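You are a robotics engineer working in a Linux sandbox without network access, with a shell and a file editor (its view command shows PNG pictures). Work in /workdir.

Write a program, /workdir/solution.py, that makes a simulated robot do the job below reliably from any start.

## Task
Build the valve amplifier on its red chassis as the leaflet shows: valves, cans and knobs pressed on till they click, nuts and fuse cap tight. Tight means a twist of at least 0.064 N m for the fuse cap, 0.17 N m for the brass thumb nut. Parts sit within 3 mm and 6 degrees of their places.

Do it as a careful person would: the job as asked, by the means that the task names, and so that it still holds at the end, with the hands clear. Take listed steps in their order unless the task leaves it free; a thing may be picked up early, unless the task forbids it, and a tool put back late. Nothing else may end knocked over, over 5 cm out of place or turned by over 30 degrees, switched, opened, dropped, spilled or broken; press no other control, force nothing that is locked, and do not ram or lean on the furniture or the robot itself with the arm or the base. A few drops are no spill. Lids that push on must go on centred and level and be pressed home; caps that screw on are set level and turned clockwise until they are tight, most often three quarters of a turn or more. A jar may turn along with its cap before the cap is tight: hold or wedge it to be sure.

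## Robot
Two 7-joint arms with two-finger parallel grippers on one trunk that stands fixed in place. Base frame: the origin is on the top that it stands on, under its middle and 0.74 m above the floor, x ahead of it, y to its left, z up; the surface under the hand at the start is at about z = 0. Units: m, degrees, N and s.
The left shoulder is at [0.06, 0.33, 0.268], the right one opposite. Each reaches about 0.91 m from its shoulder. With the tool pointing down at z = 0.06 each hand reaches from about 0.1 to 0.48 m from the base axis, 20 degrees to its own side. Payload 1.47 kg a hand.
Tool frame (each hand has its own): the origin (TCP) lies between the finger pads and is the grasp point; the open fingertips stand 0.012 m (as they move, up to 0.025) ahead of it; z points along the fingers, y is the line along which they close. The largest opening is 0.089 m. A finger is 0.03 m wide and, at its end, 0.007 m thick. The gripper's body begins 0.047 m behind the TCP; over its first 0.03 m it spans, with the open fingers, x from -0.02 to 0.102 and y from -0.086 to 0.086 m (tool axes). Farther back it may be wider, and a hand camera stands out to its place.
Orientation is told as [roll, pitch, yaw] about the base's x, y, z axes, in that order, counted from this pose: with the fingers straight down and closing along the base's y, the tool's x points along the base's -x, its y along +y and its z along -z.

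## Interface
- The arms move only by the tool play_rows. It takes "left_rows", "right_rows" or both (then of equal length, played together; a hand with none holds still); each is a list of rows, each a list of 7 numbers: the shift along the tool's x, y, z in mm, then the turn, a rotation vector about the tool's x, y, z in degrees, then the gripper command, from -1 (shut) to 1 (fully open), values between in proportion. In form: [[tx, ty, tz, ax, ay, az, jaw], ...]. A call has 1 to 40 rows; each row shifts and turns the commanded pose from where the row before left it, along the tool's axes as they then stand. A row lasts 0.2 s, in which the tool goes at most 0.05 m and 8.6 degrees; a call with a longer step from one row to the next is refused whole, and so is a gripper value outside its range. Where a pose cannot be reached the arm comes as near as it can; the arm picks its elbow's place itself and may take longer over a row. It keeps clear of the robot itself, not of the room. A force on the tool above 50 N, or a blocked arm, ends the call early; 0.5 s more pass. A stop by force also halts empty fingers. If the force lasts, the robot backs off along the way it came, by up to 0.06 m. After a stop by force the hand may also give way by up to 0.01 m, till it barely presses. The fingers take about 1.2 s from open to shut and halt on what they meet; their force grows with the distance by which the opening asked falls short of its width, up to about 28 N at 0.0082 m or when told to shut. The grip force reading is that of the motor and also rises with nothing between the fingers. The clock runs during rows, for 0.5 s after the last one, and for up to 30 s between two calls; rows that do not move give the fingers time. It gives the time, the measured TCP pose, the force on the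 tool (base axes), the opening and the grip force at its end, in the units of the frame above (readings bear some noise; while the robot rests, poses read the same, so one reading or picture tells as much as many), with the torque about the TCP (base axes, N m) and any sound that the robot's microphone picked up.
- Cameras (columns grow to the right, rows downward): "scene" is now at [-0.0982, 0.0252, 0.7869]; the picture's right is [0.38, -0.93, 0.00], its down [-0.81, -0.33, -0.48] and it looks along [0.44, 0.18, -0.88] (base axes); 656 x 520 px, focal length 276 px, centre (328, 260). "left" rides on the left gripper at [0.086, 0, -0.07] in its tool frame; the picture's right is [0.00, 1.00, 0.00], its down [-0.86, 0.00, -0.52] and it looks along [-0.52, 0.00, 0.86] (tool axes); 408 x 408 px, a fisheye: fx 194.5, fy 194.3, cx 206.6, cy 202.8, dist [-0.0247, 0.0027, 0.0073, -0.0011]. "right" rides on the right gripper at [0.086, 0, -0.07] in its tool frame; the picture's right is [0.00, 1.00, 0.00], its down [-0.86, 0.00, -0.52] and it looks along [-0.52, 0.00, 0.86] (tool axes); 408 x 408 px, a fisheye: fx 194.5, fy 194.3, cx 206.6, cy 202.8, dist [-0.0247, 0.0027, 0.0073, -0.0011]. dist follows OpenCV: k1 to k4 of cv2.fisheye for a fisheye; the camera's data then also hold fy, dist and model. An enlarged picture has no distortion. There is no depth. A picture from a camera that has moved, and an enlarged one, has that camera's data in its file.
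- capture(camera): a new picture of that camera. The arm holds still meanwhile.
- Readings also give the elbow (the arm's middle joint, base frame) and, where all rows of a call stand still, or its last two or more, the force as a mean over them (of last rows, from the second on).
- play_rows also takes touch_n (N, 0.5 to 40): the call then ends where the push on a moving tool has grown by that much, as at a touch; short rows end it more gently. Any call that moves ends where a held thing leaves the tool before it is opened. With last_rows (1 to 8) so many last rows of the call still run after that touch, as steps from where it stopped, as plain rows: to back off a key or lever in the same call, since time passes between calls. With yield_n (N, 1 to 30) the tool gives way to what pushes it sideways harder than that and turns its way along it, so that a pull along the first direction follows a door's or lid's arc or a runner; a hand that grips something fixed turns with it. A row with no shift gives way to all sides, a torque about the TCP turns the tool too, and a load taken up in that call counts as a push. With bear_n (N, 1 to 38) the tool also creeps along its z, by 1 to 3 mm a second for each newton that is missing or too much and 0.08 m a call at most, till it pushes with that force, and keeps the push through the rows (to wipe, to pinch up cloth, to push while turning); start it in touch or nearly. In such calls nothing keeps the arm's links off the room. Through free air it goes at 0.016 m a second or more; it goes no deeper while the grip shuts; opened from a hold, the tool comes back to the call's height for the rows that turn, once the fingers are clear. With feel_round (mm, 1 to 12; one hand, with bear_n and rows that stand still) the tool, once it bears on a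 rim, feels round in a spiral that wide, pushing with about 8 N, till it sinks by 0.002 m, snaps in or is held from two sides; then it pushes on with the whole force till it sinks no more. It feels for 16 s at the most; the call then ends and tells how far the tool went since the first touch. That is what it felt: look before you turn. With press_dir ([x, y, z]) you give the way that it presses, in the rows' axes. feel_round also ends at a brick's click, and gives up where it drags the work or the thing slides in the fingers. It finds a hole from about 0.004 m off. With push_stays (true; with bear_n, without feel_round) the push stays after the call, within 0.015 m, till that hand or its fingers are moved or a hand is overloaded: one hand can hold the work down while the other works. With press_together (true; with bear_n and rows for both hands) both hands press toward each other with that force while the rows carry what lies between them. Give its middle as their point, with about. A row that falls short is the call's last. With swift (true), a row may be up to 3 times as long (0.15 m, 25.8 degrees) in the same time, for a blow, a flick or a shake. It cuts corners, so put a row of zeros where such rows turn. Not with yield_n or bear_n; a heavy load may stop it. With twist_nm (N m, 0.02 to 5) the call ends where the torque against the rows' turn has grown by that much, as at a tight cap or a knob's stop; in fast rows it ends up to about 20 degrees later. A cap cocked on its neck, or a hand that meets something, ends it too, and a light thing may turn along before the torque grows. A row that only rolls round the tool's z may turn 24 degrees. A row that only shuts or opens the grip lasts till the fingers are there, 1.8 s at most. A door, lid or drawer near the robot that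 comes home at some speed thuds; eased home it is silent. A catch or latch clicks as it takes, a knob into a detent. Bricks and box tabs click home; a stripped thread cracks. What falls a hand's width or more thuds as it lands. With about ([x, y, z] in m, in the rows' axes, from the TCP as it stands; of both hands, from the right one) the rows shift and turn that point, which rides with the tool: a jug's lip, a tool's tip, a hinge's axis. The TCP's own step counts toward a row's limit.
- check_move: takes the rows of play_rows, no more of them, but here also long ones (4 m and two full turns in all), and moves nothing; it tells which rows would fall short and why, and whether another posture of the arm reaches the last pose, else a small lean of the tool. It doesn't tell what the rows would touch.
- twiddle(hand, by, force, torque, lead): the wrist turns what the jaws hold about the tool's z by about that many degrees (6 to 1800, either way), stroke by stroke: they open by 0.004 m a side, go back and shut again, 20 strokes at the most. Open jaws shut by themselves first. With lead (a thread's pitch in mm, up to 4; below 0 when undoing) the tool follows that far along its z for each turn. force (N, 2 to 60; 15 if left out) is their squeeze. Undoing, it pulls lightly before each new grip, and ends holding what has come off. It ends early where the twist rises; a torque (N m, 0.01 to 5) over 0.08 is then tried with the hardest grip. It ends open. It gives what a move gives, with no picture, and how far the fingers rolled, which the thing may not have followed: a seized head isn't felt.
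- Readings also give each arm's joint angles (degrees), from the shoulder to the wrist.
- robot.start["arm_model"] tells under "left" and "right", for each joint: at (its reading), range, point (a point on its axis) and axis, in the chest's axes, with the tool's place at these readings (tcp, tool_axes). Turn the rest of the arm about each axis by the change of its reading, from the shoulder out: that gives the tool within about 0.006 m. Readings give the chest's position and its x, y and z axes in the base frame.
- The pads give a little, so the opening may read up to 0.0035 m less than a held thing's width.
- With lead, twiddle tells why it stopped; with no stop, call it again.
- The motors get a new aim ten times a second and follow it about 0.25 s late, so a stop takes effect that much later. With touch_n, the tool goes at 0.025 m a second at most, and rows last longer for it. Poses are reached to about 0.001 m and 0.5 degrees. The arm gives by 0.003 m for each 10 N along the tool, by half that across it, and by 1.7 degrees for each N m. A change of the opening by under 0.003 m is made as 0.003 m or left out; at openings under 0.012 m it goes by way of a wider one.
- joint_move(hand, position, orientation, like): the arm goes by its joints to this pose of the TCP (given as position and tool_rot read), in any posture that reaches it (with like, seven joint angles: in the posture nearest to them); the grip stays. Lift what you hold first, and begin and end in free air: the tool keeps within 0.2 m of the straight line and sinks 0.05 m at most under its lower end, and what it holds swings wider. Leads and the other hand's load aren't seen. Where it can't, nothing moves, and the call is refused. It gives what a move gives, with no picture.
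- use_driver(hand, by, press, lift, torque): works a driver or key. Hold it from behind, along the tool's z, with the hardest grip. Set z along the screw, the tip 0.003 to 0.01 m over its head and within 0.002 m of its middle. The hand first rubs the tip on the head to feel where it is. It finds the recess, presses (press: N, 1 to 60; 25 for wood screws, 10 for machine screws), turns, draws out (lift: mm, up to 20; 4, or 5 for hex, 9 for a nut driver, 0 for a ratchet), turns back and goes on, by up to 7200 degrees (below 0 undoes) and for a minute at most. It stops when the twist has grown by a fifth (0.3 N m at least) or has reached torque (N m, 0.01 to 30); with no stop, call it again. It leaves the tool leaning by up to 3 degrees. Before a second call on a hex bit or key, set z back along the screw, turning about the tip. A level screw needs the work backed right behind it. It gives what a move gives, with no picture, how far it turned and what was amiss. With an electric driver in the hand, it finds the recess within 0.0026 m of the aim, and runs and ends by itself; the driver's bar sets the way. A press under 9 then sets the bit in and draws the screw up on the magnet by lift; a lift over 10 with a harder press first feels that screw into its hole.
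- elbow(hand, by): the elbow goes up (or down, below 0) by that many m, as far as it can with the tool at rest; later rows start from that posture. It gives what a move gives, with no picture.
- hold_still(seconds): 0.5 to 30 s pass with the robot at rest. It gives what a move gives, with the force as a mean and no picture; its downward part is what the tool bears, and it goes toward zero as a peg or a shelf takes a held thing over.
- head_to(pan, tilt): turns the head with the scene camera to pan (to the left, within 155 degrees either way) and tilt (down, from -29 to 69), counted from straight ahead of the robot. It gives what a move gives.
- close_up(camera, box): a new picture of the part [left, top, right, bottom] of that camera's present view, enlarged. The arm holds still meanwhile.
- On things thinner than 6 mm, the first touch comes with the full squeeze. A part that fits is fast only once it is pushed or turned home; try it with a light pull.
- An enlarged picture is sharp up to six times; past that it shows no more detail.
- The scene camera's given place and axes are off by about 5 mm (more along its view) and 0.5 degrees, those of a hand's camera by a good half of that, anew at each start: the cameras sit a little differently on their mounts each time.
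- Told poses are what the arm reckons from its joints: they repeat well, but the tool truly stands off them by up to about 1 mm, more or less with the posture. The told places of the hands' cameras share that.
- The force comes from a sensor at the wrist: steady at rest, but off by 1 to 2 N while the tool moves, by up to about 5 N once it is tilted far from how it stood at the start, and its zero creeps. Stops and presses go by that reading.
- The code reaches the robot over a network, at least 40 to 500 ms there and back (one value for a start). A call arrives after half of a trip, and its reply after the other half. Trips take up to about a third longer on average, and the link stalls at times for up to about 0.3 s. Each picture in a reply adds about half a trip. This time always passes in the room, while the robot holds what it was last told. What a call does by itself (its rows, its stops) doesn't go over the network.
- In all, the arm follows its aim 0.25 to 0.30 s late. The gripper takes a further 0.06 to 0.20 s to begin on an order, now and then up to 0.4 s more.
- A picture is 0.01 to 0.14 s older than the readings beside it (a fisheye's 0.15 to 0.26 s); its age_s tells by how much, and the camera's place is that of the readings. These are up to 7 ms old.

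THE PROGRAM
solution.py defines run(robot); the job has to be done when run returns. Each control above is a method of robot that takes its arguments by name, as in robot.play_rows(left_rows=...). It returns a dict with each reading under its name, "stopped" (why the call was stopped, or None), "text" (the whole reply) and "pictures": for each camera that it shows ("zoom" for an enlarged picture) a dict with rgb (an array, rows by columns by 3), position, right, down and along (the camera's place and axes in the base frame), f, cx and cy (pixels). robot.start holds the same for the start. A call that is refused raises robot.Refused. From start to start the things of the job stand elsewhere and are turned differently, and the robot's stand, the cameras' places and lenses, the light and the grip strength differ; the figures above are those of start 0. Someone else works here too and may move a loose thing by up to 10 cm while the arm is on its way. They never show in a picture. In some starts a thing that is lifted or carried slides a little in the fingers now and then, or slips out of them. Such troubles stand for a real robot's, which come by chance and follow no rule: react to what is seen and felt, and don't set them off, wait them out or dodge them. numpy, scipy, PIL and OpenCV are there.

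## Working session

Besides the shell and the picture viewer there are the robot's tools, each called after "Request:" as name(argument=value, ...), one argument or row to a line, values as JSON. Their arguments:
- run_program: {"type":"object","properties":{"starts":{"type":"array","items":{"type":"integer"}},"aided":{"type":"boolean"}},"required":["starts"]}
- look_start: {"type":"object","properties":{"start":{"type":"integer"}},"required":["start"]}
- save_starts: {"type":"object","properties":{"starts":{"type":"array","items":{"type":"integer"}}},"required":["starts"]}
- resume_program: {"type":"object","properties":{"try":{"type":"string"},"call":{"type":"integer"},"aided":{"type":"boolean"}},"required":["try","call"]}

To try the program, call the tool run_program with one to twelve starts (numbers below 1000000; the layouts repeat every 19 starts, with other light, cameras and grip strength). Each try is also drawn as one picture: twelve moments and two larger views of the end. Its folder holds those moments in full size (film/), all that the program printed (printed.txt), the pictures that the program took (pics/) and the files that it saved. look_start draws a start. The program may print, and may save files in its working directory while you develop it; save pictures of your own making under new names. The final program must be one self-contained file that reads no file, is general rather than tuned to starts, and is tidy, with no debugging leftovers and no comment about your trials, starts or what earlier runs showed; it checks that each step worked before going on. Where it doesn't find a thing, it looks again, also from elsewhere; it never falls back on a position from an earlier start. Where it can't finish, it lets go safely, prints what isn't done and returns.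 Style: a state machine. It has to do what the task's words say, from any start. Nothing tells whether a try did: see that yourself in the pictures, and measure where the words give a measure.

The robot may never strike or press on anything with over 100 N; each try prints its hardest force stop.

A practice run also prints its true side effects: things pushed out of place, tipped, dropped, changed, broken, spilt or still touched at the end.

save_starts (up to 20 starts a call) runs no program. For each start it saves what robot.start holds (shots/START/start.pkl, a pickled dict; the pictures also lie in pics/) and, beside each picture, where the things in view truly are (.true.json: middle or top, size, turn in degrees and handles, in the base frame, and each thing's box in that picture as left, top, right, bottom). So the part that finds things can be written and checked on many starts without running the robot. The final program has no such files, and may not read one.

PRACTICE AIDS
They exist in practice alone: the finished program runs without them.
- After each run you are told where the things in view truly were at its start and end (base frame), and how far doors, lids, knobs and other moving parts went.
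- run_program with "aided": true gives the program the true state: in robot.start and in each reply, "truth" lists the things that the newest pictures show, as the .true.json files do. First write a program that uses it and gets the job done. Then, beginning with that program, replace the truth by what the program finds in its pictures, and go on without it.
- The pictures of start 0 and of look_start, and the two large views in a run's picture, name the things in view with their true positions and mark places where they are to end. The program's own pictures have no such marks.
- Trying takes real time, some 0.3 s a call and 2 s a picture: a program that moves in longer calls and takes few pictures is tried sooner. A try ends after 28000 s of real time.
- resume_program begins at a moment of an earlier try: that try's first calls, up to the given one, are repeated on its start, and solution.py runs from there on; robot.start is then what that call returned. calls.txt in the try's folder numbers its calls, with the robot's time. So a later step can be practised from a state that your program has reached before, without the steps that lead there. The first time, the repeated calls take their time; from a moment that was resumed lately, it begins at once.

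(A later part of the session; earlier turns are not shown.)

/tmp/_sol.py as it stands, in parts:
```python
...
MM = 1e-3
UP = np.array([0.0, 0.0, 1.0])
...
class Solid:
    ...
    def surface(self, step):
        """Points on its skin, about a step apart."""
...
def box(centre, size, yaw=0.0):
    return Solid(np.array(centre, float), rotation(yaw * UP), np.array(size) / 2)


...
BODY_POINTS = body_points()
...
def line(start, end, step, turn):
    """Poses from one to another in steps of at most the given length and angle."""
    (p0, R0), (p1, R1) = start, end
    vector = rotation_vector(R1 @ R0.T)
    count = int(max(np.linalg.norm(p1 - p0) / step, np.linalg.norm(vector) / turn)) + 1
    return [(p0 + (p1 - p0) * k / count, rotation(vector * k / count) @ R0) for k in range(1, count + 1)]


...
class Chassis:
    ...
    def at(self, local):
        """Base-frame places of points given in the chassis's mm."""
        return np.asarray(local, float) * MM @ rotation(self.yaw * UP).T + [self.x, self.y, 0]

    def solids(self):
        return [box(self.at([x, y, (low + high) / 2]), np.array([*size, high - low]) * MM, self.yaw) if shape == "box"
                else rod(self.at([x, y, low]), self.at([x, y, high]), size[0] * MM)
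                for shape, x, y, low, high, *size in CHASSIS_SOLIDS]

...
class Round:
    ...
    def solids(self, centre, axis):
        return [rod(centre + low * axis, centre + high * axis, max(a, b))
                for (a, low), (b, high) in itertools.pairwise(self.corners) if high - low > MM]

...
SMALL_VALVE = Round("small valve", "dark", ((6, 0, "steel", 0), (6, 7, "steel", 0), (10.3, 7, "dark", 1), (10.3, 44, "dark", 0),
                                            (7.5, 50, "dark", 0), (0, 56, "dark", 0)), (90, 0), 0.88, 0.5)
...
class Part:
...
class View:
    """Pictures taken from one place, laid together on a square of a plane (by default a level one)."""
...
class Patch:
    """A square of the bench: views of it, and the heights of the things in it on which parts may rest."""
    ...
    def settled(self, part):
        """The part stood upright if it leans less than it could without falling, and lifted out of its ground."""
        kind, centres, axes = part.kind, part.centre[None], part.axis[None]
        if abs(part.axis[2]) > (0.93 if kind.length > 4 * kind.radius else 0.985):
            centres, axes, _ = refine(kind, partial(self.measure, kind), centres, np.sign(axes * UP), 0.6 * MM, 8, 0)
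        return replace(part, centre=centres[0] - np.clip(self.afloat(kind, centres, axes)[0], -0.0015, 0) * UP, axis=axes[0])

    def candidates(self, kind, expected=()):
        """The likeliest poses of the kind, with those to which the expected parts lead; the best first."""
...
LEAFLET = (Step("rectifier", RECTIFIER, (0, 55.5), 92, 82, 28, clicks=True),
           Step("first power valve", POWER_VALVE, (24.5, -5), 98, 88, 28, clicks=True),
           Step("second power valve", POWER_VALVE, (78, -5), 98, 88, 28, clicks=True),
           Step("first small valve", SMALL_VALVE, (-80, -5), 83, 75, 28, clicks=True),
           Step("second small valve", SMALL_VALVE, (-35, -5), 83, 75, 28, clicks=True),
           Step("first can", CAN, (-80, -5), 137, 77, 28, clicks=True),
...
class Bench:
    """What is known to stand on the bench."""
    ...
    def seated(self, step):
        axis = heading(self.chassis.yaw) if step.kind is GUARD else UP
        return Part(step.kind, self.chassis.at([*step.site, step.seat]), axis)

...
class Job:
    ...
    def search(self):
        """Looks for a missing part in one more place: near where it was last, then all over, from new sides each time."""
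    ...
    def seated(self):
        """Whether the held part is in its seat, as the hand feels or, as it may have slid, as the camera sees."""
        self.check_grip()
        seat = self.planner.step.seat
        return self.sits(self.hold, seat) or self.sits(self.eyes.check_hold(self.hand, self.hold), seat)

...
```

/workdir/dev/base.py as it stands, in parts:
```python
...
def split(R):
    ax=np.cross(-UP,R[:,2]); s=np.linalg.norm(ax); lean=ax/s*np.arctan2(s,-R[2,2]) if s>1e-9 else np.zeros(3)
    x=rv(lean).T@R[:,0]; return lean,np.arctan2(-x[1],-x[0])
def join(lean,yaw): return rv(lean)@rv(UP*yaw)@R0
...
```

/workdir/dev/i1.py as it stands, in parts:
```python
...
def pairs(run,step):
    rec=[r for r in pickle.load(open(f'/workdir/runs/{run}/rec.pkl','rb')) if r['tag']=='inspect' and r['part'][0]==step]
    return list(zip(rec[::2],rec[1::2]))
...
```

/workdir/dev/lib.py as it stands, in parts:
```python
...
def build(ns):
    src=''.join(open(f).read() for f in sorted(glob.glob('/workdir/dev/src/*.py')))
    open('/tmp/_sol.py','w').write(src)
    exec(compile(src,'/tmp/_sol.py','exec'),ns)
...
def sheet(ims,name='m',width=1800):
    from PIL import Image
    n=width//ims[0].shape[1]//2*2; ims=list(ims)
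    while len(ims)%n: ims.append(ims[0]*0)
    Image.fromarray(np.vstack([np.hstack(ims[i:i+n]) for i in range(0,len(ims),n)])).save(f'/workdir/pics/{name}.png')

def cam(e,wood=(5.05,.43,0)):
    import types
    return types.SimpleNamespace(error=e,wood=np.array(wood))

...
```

```bash
cd /workdir/runs; grep -h "INSPECT.*err" 027*/log.txt 028*/log.txt | python -c "
import sys,re,collections,numpy as np
D=collections.defaultdict(list)
for l in sys.stdin:
    m=re.search(r'INSPECT (.*?) \[.* s([\d.]+) err\[(.*?)\] tilt (\d+)/(\d+)',l)
    if m: D[m[1]].append([float(m[2]),*map(float,m[3].split()),int(m[4]),int(m[5])])
for k,v in D.items():
    v=np.array(v); e=np.linalg.norm(v[:,1:4],axis=1); print(k,len(v),'score',np.percentile(v[:,0],[0,10,50]).round(2),'err',np.percentile(e,[50,90,100]).round(1), [r.tolist() for r in v[e>3.5]])
"; grep -h "HOLD" 027*/log.txt 028*/log.txt | python -c "
import sys,re,numpy as np
for l in sys.stdin:
    m=re.findall(r'err\[(.*?)\]',l)
    if len(m)==2:
        a,b=(np.array(x.split(),float) for x in m)
        if m[0]!=m[1] or np.linalg.norm(a)>4 and 'phi-90[-32,-2]x-17' not in l and 'phi91' not in l: print(' '.join(l.split()))
" | head -60
```

```text
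rectifier 20 score [1.13 1.17 1.25] err [1.2 1.7 1.8] []
power valve 38 score [1.01 1.07 1.16] err [1.4 2.  2.7] []
small valve 54 score [0.95 1.11 1.19] err [ 1.   2.1 10.6] [[0.95, 1.9, -2.4, -10.2, 73.0, 0.0]]
screening can 38 score [1.43 1.61 1.83] err [0.7 1.3 4.3] [[1.46, -0.6, 4.2, 0.7, 89.0, 90.0], [1.5, -0.8, 4.1, 0.4, 90.0, 90.0]]
knob 35 score [1.4  1.48 1.75] err [0.9 1.4 2.2] []
valve guard 17 score [1.65 1.8  1.93] err [1.1 1.8 2.2] []
thumb nut 39 score [1.28 1.62 1.83] err [1.2 1.6 1.9] []
fuse 18 score [1.06 1.25 1.33] err [1.  1.3 2.1] []
fuse cap 16 score [1.36 1.4  1.74] err [1.3 1.7 2. ] []
[82] HOLD phi-90[-42,-12]x-27 err[ 0.2 -1.5 0.3] tilt 45/47 -> phi-91[-42,-12]x-27 err[ 0.2 -1. -0.2] tilt 46/47
[94] HOLD phi0[-3,34]x0 err[-0.3 -0.8 -0.8] tilt 0/1 -> phi0[-3,34]x0 err[-0.3 -0.8 -0.7] tilt 0/1
[115] HOLD phi-0[-3,34]x2 err[-0.2 -0.2 -1.4] tilt 0/0 -> phi0[-3,34]x1 err[-0. -0.1 -1.6] tilt 1/0
[136] HOLD phi0[1,39]x-0 err[-0.8 0.3 -0.4] tilt 0/0 -> phi0[1,38]x-0 err[-0.8 0.3 0.6] tilt 0/0
[156] HOLD phi-90[-23,7]x-8 err[-0.2 -0.5 0.7] tilt 45/44 -> phi-87[-23,9]x-8 err[-0.2 -0.9 0.4] tilt 42/44
[168] HOLD phi0[11,48]x-0 err[-1.3 -0.4 0.8] tilt 0/2 -> phi1[13,50]x-1 err[-1.4 -0.2 -0.9] tilt 1/2
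[188] HOLD phi-90[-36,-6]x-21 err[-0.5 -1.3 0.3] tilt 45/45 -> phi-90[-36,-6]x-21 err[-0.5 -1.6 0. ] tilt 45/45
[200] HOLD phi0[2,39]x-1 err[-0. -0.2 1.3] tilt 0/1 -> phi0[3,40]x-1 err[-0. -0.2 -0.2] tilt 0/1
[220] HOLD phi-90[-33,-3]x-18 err[-0.7 0.2 0.4] tilt 45/45 -> phi-90[-33,-3]x-18 err[-0.7 -0.2 0.1] tilt 45/45
[232] HOLD phi0[6,43]x-1 err[-0.9 0.5 0.8] tilt 0/0 -> phi0[8,45]x0 err[-0.5 -0.4 -0.7] tilt 0/0
[292] HOLD phi-90[-24,6]x-9 err[-0.1 -0.3 0.4] tilt 45/45 -> phi-89[-23,8]x-7 err[-0.1 -1.4 -0.7] tilt 45/45
[304] HOLD phi0[16,53]x1 err[-0.4 -0.4 -0.7] tilt 0/1 -> phi0[15,52]x1 err[-0.4 -0.4 0.2] tilt 0/1
[325] HOLD phi90[-15,15]x-0 err[ 0.1 -3.5 2.6] tilt 90/0 -> phi91[-15,15]x-0 err[ 0.1 -3.5 -3.2] tilt 91/0
[329] HOLD phi91[-15,15]x-0 err[-0. -2.7 -3.8] tilt 88/1 -> phi93[-17,16]x-0 err[-0.1 -2.7 -2.3] tilt 90/1
[348] HOLD phi-0[-2,35]x1 err[-0.3 0.2 -1.5] tilt 0/0 -> phi-1[-3,34]x1 err[-0.3 0.2 -0.9] tilt 1/0
[409] HOLD phi0[-2,36]x0 err[-0.9 0.1 0.2] tilt 0/0 -> phi-2[-2,36]x0 err[-1. 0.2 0.1] tilt 2/0
[428] HOLD phi-15[-5,39]x2 err[-0.1 -0.3 -0.1] tilt 0/1 -> phi-15[-4,40]x2 err[ 0.1 -0.4 -0.8] tilt 0/1
[517] HOLD phi0[-2,36]x0 err[-0.2 0.1 0. ] tilt 0/0 -> phi0[-1,36]x0 err[-0.2 0.1 -0.1] tilt 0/0
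[538] HOLD phi0[4,41]x-1 err[-0.2 -0.6 -0.8] tilt 0/0 -> phi1[4,41]x-1 err[-0.1 -0.6 -1.1] tilt 1/0
[559] HOLD phi90[-32,-2]x17 err[-0.5 -0.7 -0.3] tilt 45/44 -> phi90[-32,-2]x17 err[-0.5 -0.2 -0.9] tilt 45/44
[571] HOLD phi0[5,42]x1 err[-0. 0.2 -0.1] tilt 1/1 -> phi-1[5,42]x1 err[-0.2 0.2 -0.4] tilt 1/1
[726] HOLD phi0[8,44]x0 err[-0.1 -0.2 0.6] tilt 0/0 -> phi0[9,46]x0 err[-0. -0.2 -0.9] tilt 0/0
[770] HOLD phi-45[-9,38]x3 err[ 0.3 -0.3 -0.2] tilt 0/0 -> phi-44[-9,38]x3 err[ 0.3 -0.2 -0.1] tilt 0/0
[791] HOLD phi30[-9,39]x-2 err[-1.3 0.2 -0.2] tilt 0/1 -> phi30[-7,40]x-2 err[-0.7 0.7 -1.5] tilt 0/1
[811] HOLD phi0[8,44]x0 err[-0.2 -0.4 0.1] tilt 0/0 -> phi-1[8,45]x0 err[-0.3 -0.4 -0.6] tilt 1/0
[958] HOLD phi0[8,44]x0 err[ 0.3 -0.3 0.2] tilt 0/0 -> phi-1[8,46]x0 err[ 0.1 -0.3 -0.9] tilt 1/0
[63] HOLD phi90[-27,3]x12 err[-0.5 0.1 0.6] tilt 45/47 -> phi90[-27,3]x12 err[-0.5 -0.1 0.7] tilt 45/47
[75] HOLD phi0[7,44]x-0 err[-0.2 -1.5 0.3] tilt 0/2 -> phi0[9,46]x-0 err[-0.2 -1.5 -1.1] tilt 0/2
[95] HOLD phi-120[-54,-9]x-21 err[-0.2 -0.5 3.1] tilt 70/77 -> phi-128[-57,-11]x-19 err[-0.2 1.2 -1.2] tilt 78/77
[107] HOLD phi-0[12,49]x0 err[-1. -0.2 0.8] tilt 0/1 -> phi-0[12,49]x0 err[-1. -0.2 0.5] tilt 0/1
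[128] HOLD phi-0[1,39]x1 err[ 0.3 -0.9 -0.7] tilt 0/1 -> phi-1[1,38]x1 err[ 0.2 -0.7 -0.3] tilt 1/1
[148] HOLD phi-90[-32,-2]x-17 err[ 0.3 -0.2 0.3] tilt 45/45 -> phi-90[-32,-2]x-17 err[ 0.3 -1.1 -0.6] tilt 45/45
[161] HOLD phi0[2,39]x1 err[0.5 0.3 1.8] tilt 0/0 -> phi0[4,41]x1 err[0.5 0.2 0.6] tilt 0/0
[181] HOLD phi-90[-37,-7]x-22 err[-0.1 -1.4 -0.2] tilt 45/45 -> phi-90[-37,-7]x-22 err[-0.1 -1.6 -0.4] tilt 45/45
[194] HOLD phi-0[3,40]x-1 err[-0. -0. 0.3] tilt 0/0 -> phi0[3,41]x-1 err[-0.1 -0. -0.4] tilt 0/0
[214] HOLD phi-105[-43,-4]x-20 err[-0.1 0.7 -1.2] tilt 45/45 -> phi-105[-44,-5]x-20 err[-0.1 0.2 -0.7] tilt 45/45
[227] HOLD phi0[2,39]x-0 err[-0.6 0.4 -0.6] tilt 0/0 -> phi-0[2,39]x-0 err[-0.4 0.5 -0.9] tilt 1/0
[247] HOLD phi-90[-33,-3]x-18 err[-0.3 0.4 -1.1] tilt 45/46 -> phi-90[-34,-4]x-19 err[-0.3 -0.3 -0.4] tilt 45/46
[260] HOLD phi0[7,44]x-0 err[-0.2 -0.4 0.2] tilt 0/0 -> phi-1[7,45]x-0 err[-0.2 -0.2 -0.8] tilt 1/0
[281] HOLD phi90[-15,15]x0 err[ 0. 1. -0.7] tilt 90/0 -> phi90[-15,15]x0 err[ 0. 1. -0.] tilt 90/0
[303] HOLD phi0[-5,32]x-0 err[0.3 1.2 0.3] tilt 0/0 -> phi-0[-3,34]x-1 err[ 0.6 1.4 -1.5] tilt 1/0
[367] HOLD phi0[-2,36]x0 err[-0.8 0.4 0.6] tilt 0/0 -> phi-1[-1,36]x0 err[-0.9 0.5 0.1] tilt 1/0
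[390] HOLD phi-0[-4,33]x1 err[1.1 1. 0.9] tilt 0/0 -> phi-1[-4,33]x1 err[1.1 1. 0.6] tilt 1/0
[480] HOLD phi0[-2,36]x0 err[-0.3 0.2 0. ] tilt 0/0 -> phi0[-0,37]x0 err[-0.3 0.2 -1.1] tilt 0/0
[501] HOLD phi0[4,41]x-0 err[-0.9 0.6 -0.7] tilt 0/0 -> phi0[-6,31]x-0 err[-0.9 0.6 9. ] tilt 0/0
[503] HOLD phi0[-6,31]x-0 err[-1.2 0. 9.5] tilt 0/0 -> phi0[-5,32]x-0 err[-1.2 0. 8.3] tilt 0/0
[527] HOLD phi0[4,41]x-1 err[-0.3 0.2 0.1] tilt 0/0 -> phi0[-7,30]x-1 err[-0.3 0.3 11.1] tilt 0/0
[529] HOLD phi0[-7,30]x-1 err[-0.7 0.6 10.9] tilt 0/0 -> phi0[-5,32]x-1 err[-0.7 0.6 9.1] tilt 0/0
[556] HOLD phi-0[4,41]x1 err[-0.4 0.1 0. ] tilt 0/0 -> phi-0[-3,34]x1 err[-0.4 0.1 7.3] tilt 0/0
[578] HOLD phi0[4,41]x-0 err[ 1.1 -0.2 -0.1] tilt 0/0 -> phi1[5,43]x-1 err[ 1.4 -0.3 -1.9] tilt 1/0
[62] HOLD phi-90[-27,3]x-12 err[ 0.3 -1.7 -0.8] tilt 45/48 -> phi-91[-28,3]x-12 err[ 0.3 -1.6 -0.9] tilt 46/48
[74] HOLD phi-0[8,45]x-0 err[ 0.2 0.6 -1. ] tilt 0/2 -> phi-0[7,44]x-0 err[ 0.2 0.6 -0. ] tilt 0/2
[94] HOLD phi-90[-33,-3]x-18 err[ 0.2 -0.3 0.6] tilt 45/46 -> phi-91[-34,-3]x-18 err[ 0.2 0.8 -0.6] tilt 45/46
[106] HOLD phi-0[6,43]x1 err[0.2 0.1 0.2] tilt 0/1 -> phi-0[5,42]x1 err[0.2 0.1 1. ] tilt 0/1
[126] HOLD phi-105[-33,5]x-10 err[-0.6 -0.6 -0.1] tilt 45/46 -> phi-105[-34,5]x-10 err[-0.6 0.9 -1. ] tilt 45/46
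[138] HOLD phi-0[12,49]x-0 err[ 0.3 -0.3 0.5] tilt 0/1 -> phi-0[12,49]x-0 err[ 0.3 -0.3 0.2] tilt 0/1
[159] HOLD phi-45[-8,39]x-3 err[-0.2 0.5 1.6] tilt 0/1 -> phi-45[-7,41]x-3 err[-0.5 1.9 0.2] tilt 0/1
[179] HOLD phi-90[-40,-10]x-25 err[-0.2 4. 5. ] tilt 45/64 -> phi-92[-41,-10]x-25 err[-0.2 4.2 5.2] tilt 47/64
[191] HOLD phi-0[-3,34]x-1 err[-1.4 1.1 8. ] tilt 0/1 -> phi-0[6,43]x-1 err[-1.4 1.1 -0.8] tilt 0/1
[211] HOLD phi90[-34,-4]x19 err[-0.5 -0.5 -0.9] tilt 45/47 -> phi91[-35,-4]x19 err[-0.5 0.5 0.1] tilt 46/47Traceback (most recent call last):
  File "<string>", line 7, in <module>
    if m[0]!=m[1] or np.linalg.norm(a)>4 and 'phi-90[-32,-2]x-17' not in l and 'phi91' not in l: print(' '.join(l.split()))
                                                                                                 ~~~~~^^^^^^^^^^^^^^^^^^^^^
BrokenPipeError: [Errno 32] Broken pipe
```

```bash
cd /workdir/dev; cat > carve.py <<'E'
from lib import *
import re
build(globals())
names=[s.name for s in LEAFLET]; out=[]
for f in sorted(glob.glob('/workdir/runs/02[3-8]*/log.txt')):
    ch=None; k=0; tight=False; key=None
    if int(f.split('/')[3][:3])<27: continue
    for l in open(f):
        m=re.search(r'CHASSIS (\S+) (\S+) (\S+)',l)
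        if m: ch=Chassis(float(m[1])/1e3,float(m[2])/1e3,float(m[3]))
        m=re.search(r'== (\w+) (.+)',l)
        if m and m[2].strip() in names: k=names.index(m[2].strip())
        m=re.search(r'play_rows.* [LR] \[(.*?)\] \[(.*?)\] F',l)
        if m and ch and 'stopped' not in l:
            p=np.array(m[1].split(','),float)/1e3; R=Rotation.from_euler('xyz',np.array(m[2].split(','),float),degrees=True).as_matrix()*[-1,1,-1]
            if np.hypot(p[0]-ch.x,p[1]-ch.y)>.3 or p[2]>.2: continue
            if key!=k:
                key=k; c0=Chassis(0,0,0); b=Bench([]); b.chassis=c0; S=c0.solids()
                for st in LEAFLET[:k]:
                    pt=b.seated(st); pt.centre-=st.thread*MM*UP; S+=pt.solids()
                pts=np.vstack([s.surface(.004) for s in S])
            q=(ch.at(pts*1e3)-p)@R*1e3
            q=q[(q[:,2]<-40)&(np.abs(q[:,1])<75)&(q[:,0]>-70)&(q[:,0]<115)]
            if len(q): out.append(np.unique(np.c_[q[:,0],np.abs(q[:,1]),q[:,2]].round(),axis=0))
q=np.unique(np.vstack(out),axis=0); print(len(q))
ims=[]
for lo,hi in ((-50,-44),(-56,-50),(-64,-56),(-75,-64),(-100,-75),(-150,-100),(-200,-150),(-300,-200)):
    im=np.full((80*2,190*2,3),255,np.uint8); r=q[(q[:,2]>lo)&(q[:,2]<=hi)]
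    for x,y,_ in r: cv2.circle(im,(int((x+70)*2),int(y*2)),1,(0,0,255),-1)
    B=BODY_POINTS*1e3
    for x,y,z in B[(B[:,2]>lo-3)&(B[:,2]<=hi+3)]: cv2.circle(im,(int((x+70)*2),int(abs(y)*2)),1,(255,0,0),-1)
    cv2.line(im,(180,90),(340,32),(0,160,0),1); cv2.putText(im,f'{lo}..{hi}',(2,12),0,.45,(0,0,0),1); im[:,-1]=0; im[-1]=0; ims.append(im)
sheet(ims,width=1520)
E
python carve.py
```

```text
110248
```

View /workdir/pics/m.png

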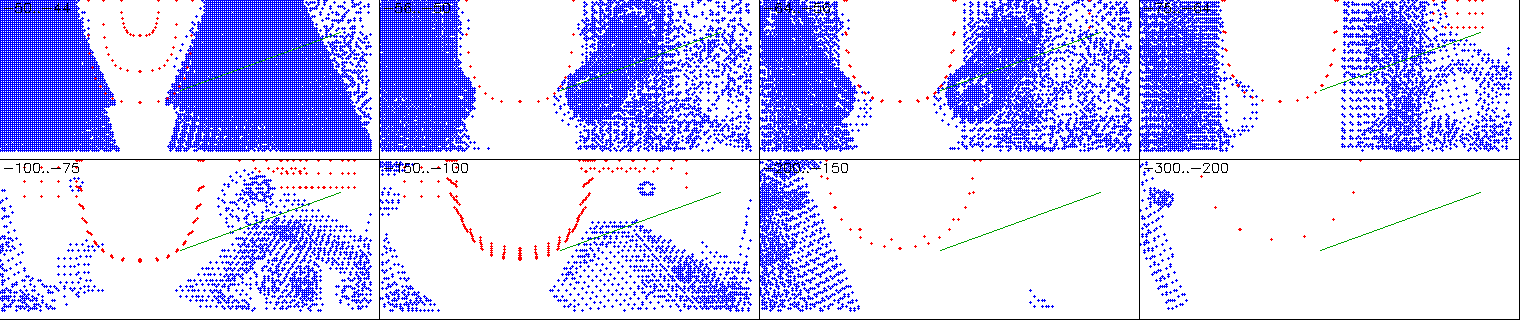

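```bash
cd /workdir/dev; cat h5.py | head -40; cat i1.py | head -30; grep -h "INSPECT small valve.*tilt [0-9]/0" ../runs/02[78]*/log.txt
```

```text
from h1 import *
def check(r,hold):
    (p,R)=r['pose']; kind=hold.kind; camera=types.SimpleNamespace(error=r['error'],wood=r['wood'],place=(r['pic']['position']-p)@R)
    centre = p + R @ hold.centre
    half, axes = min(kind.length / 2 + kind.radius / 2, 0.045) + 0.012, frame(p + R @ camera.place - centre, R[:, 1])
    view = View([r['pic']], camera, centre, half, half / 200, axes)
    out=[]
    for first in((1, 1, (8, 6, 3), 8),(1,.5,(2,1,1),8)):
      changes = np.zeros((1, 3))
      for blur, step, counts, keep in (first, (0.5, 0.4, (2, 2, 2), 3), (0.3, 0.15, (2, 2, 2), 1)):
        around = np.stack(grid(*(np.arange(-count, count + 1) for count in counts)), 1) * step * [1.4, 1.4, 4]
        changes = (changes[:, None] + around).reshape(-1, 3)
        if first[1]==.5: changes=changes[(np.hypot(*changes[:,:2].T)<2.2)&(abs(changes[:,2])<4)]
        tried = hold.slipped(changes)
        raw=agreement(kind, p + tried.centre @ R.T, tried.axis @ R.T, [view], blur * MM, 0)
        scores = raw - hold.toll(changes)
        changes = changes[np.argsort(-scores)[:keep]]
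      out.append((changes[0],scores.max()))
    return out
for name,r,h,t in cases('02*'):
    if abs(t['tilt']-180)<3: continue
    p,R=r['pose']; (c,s),(c0,s0)=check(r,h); g=h.slipped(c)
    e0,e1=(np.linalg.norm(x.part(p,R).centre-t['centre'])*1e3 for x in(h,g))
    if np.hypot(*c[:2])>2.2 or abs(c[2])>4 or e0>3.3: print(name,h.kind.name[:9].ljust(9),c,f's {s:.2f} near {s0:.2f} gain {s-s0:.2f}  err {e0:.1f}->{e1:.1f}',f"tilt {angle_between(h.part(p,R).axis,UP):.0f}->{angle_between(g.part(p,R).axis,UP):.0f}/{t['tilt']}")
# i1.py: score parts of the upright cap in recorded close looks
from lib import *
build(globals())
def pairs(run,step):
    rec=[r for r in pickle.load(open(f'/workdir/runs/{run}/rec.pkl','rb')) if r['tag']=='inspect' and r['part'][0]==step]
    return list(zip(rec[::2],rec[1::2]))
def parts3(kind,centres,axes,views,blur):
    sums, weights = np.zeros((2, 3, len(centres)))
    for view in views:
        own, (points, across, outline, faces, colours) = kind.showing(axes, unit(view.eye - centres))
        points, beside, faces = (view.pixels(some @ np.float32(np.swapaxes(own, 1, 2)) + np.float32(centres[:, None]))
                                 for some in (points, points + (2 * MM + blur) * across, faces))
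        values, lines = view.at_level(blur)
        (u, v), (even, odd) = np.moveaxis(beside - points, -1, 0), np.moveaxis(sampled(lines, points), -1, 0)
        for k, (value, weight) in enumerate((
                ((even * (u * u - v * v) + odd * 2 * u * v) / (u * u + v * v + 1e-6), sampled(view.seen, points)),
                (likeness(sampled(values, faces), colours), sampled(view.seen, faces)),
                (likeness(sampled(values, beside), kind.colour), sampled(view.seen, beside) * outline))):
            sums[k] += (value * weight).mean(1); weights[k] += weight.mean(1)
    return (sums/(weights+.1))[:,0].round(2)
if __name__=='__main__':
  ims=[]
  for run in sys.argv[1:]:
    for a,b in pairs(run,'fuse cap'):
        c=a['part'][1]; half=CAP.length/2+.025
        V=[View([r['pic']],cam(r['error'],r['wood']),c,half,np.clip(half/200,.0003,.0007)) for r in(a,b)]
        T=[t for t in a['truth']+b['truth'] if 'fuse cap' in t['name']]
        t=T[0]; P=Patch(V,c,half,[box([*c[:2],.0045],[.3,.3,.009])])
        f=P.settled(P.candidates(CAP,[Part(CAP,c,a['part'][2])])[0])
        print(run,a['n'],t['centre'],t['tilt'],(f.centre-t['centre']).round(4)*1e3,f.axis.round(2),round(f.score,2),parts3(CAP,f.centre[None],f.axis[None],V,.5e-3),V[0].wood.round(2),a['wood'].round(2))
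```

```bash
cd /workdir/dev; cat h1.py | head -30; cat > i3.py <<'E'
from i1 import *
np.set_printoptions(precision=2,suppress=True,linewidth=200)
ims=[]
for run in ('028_start136','028_start124'):
  for a,b in pairs(run,'small valve'):
    c=a['part'][1]
    if c[2]<.03: continue
    half=SMALL_VALVE.length/2+.025
    V=[View([r['pic']],cam(r['error'],r['wood']),c,half,np.clip(half/200,.0003,.0007)) for r in(a,b)]
    t=min([t for t in a['truth']+b['truth'] if t['name']=='small valve'],key=lambda t:np.linalg.norm(t['centre']-c))
    P=Patch(V,c,half,[box([*c[:2],.0045],[.3,.3,.009])]); print(run,a['n'],c*1e3,a['part'][2],t['centre'],t['tilt'])
    for d in (.5,0):
        object.__setattr__(SMALL_VALVE,'doubt',d)
        for f in P.candidates(SMALL_VALVE,[Part(SMALL_VALVE,c,a['part'][2])])[:3]:
            f=P.settled(f); print('  ',d,(f.centre-t['centre'])*1e3,f.axis,round(f.score,2))
    ims+=[cv2.resize(r['pic']['rgb'],(300,300),interpolation=cv2.INTER_AREA) for r in(a,b)]
sheet(ims,width=1200)
E
python i3.py
```

```text
from lib import *
build(globals()); G=globals()
import types
np.set_printoptions(precision=1,suppress=True,linewidth=200)
K={k.name:k for k in G.values() if isinstance(k,(Round,Plate))}
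KEY={'rectifier':'rectifier','power valve':'power','small valve':'small','screening can':'screening can','fuse cap':'fuse cap','knob':'knob','thumb nut':'nut','fuse':'fuse','valve guard':'guard'}
def cases(pat='*'):
    for f in sorted(glob.glob(f'/workdir/runs/{pat}/rec.pkl')):
        for r in pickle.load(open(f,'rb')):
            if r['tag']=='check_hold' and r['truth']:
                n,c,a,w=r['hold']; h=Hold(K[n],c,a,w,0); part=h.part(*r['pose'])
                T=[t for t in r['truth'] if KEY[n] in t['name'] and 'board' not in t['name'] and (n!='fuse' or t['name']=='fuse')]
                if T: yield f.split('/')[3][:3]+'_'+f.split('/')[3][-3:]+f":{r['n']}",r,h,min(T,key=lambda t:np.linalg.norm(t['centre']-part.centre))
def mkview(r,h,centre=None):
    p,R=r['pose']; part=h.part(p,R); eye=true_place(r['pic'],r['error'])[0]
    half=min(np.hypot(h.kind.length/2,h.kind.radius),.05)+.012
    return View([r['pic']],cam(r['error'],r['wood']),part.centre,half,half/200,frame(eye-part.centre,R[:,1]))
def lines_only(kind,centres,axes,view,blur):
    own,(points,across,outline,faces,colours)=kind.showing(axes,unit(view.eye-centres))
    points,beside=(view.pixels(some@np.float32(np.swapaxes(own,1,2))+np.float32(centres[:,None])) for some in(points,points+MM*across))
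    (u,v),(even,odd)=np.moveaxis(beside-points,-1,0),np.moveaxis(sampled(view.at_level(blur)[1],points),-1,0)
    w=sampled(view.seen,points)
    return (((even*(u*u-v*v)+odd*2*u*v)/(u*u+v*v+1e-6))*w).mean(1)/(w.mean(1)+.1)
def fit(h,pose,view,tol=0.0):
    p,R=pose; best=np.zeros((1,3))
    def ev(o,blur):
        c=h.centre+np.c_[o[:,0],0*o[:,0],o[:,1]]*MM; a=rotation(np.outer(o[:,2],[0,1,0]))@h.axis
        return lines_only(h.kind,p+c@R.T,a@R.T,view,blur)-tol*np.linalg.norm(o*[1,.6,.4],axis=1)
    for blur,step,n,keep in((1.0,1.5,8,8),(.5,.6,3,3),(.3,.25,3,1)):
        s=np.arange(-n,n+1)*step; o=(best[:,None]+np.stack(grid(s,s,2*s[n-min(n,5):n+min(n,5)+1]),1)).reshape(-1,3)
028_start136 190 [240.88 -60.49  40.48] [0. 0. 1.] [0.239, -0.063, 0.037] 0
   0.5 [  1.93  -2.43 -10.17] [-0.77  0.57  0.3 ] 0.95
   0.5 [  0.72  -1.52 -12.01] [ 0.8  -0.57  0.16] 0.88
   0.5 [ -3.21   1.54 -12.27] [-0.8   0.57 -0.19] 0.76
   0 [ 0.57 -0.94  0.  ] [0. 0. 1.] 1.19
   0 [ 3.99 -3.95 -7.2 ] [-0.67  0.49  0.56] 1.06
   0 [  0.03  -1.21 -11.85] [ 0.79 -0.57  0.21] 0.9
```

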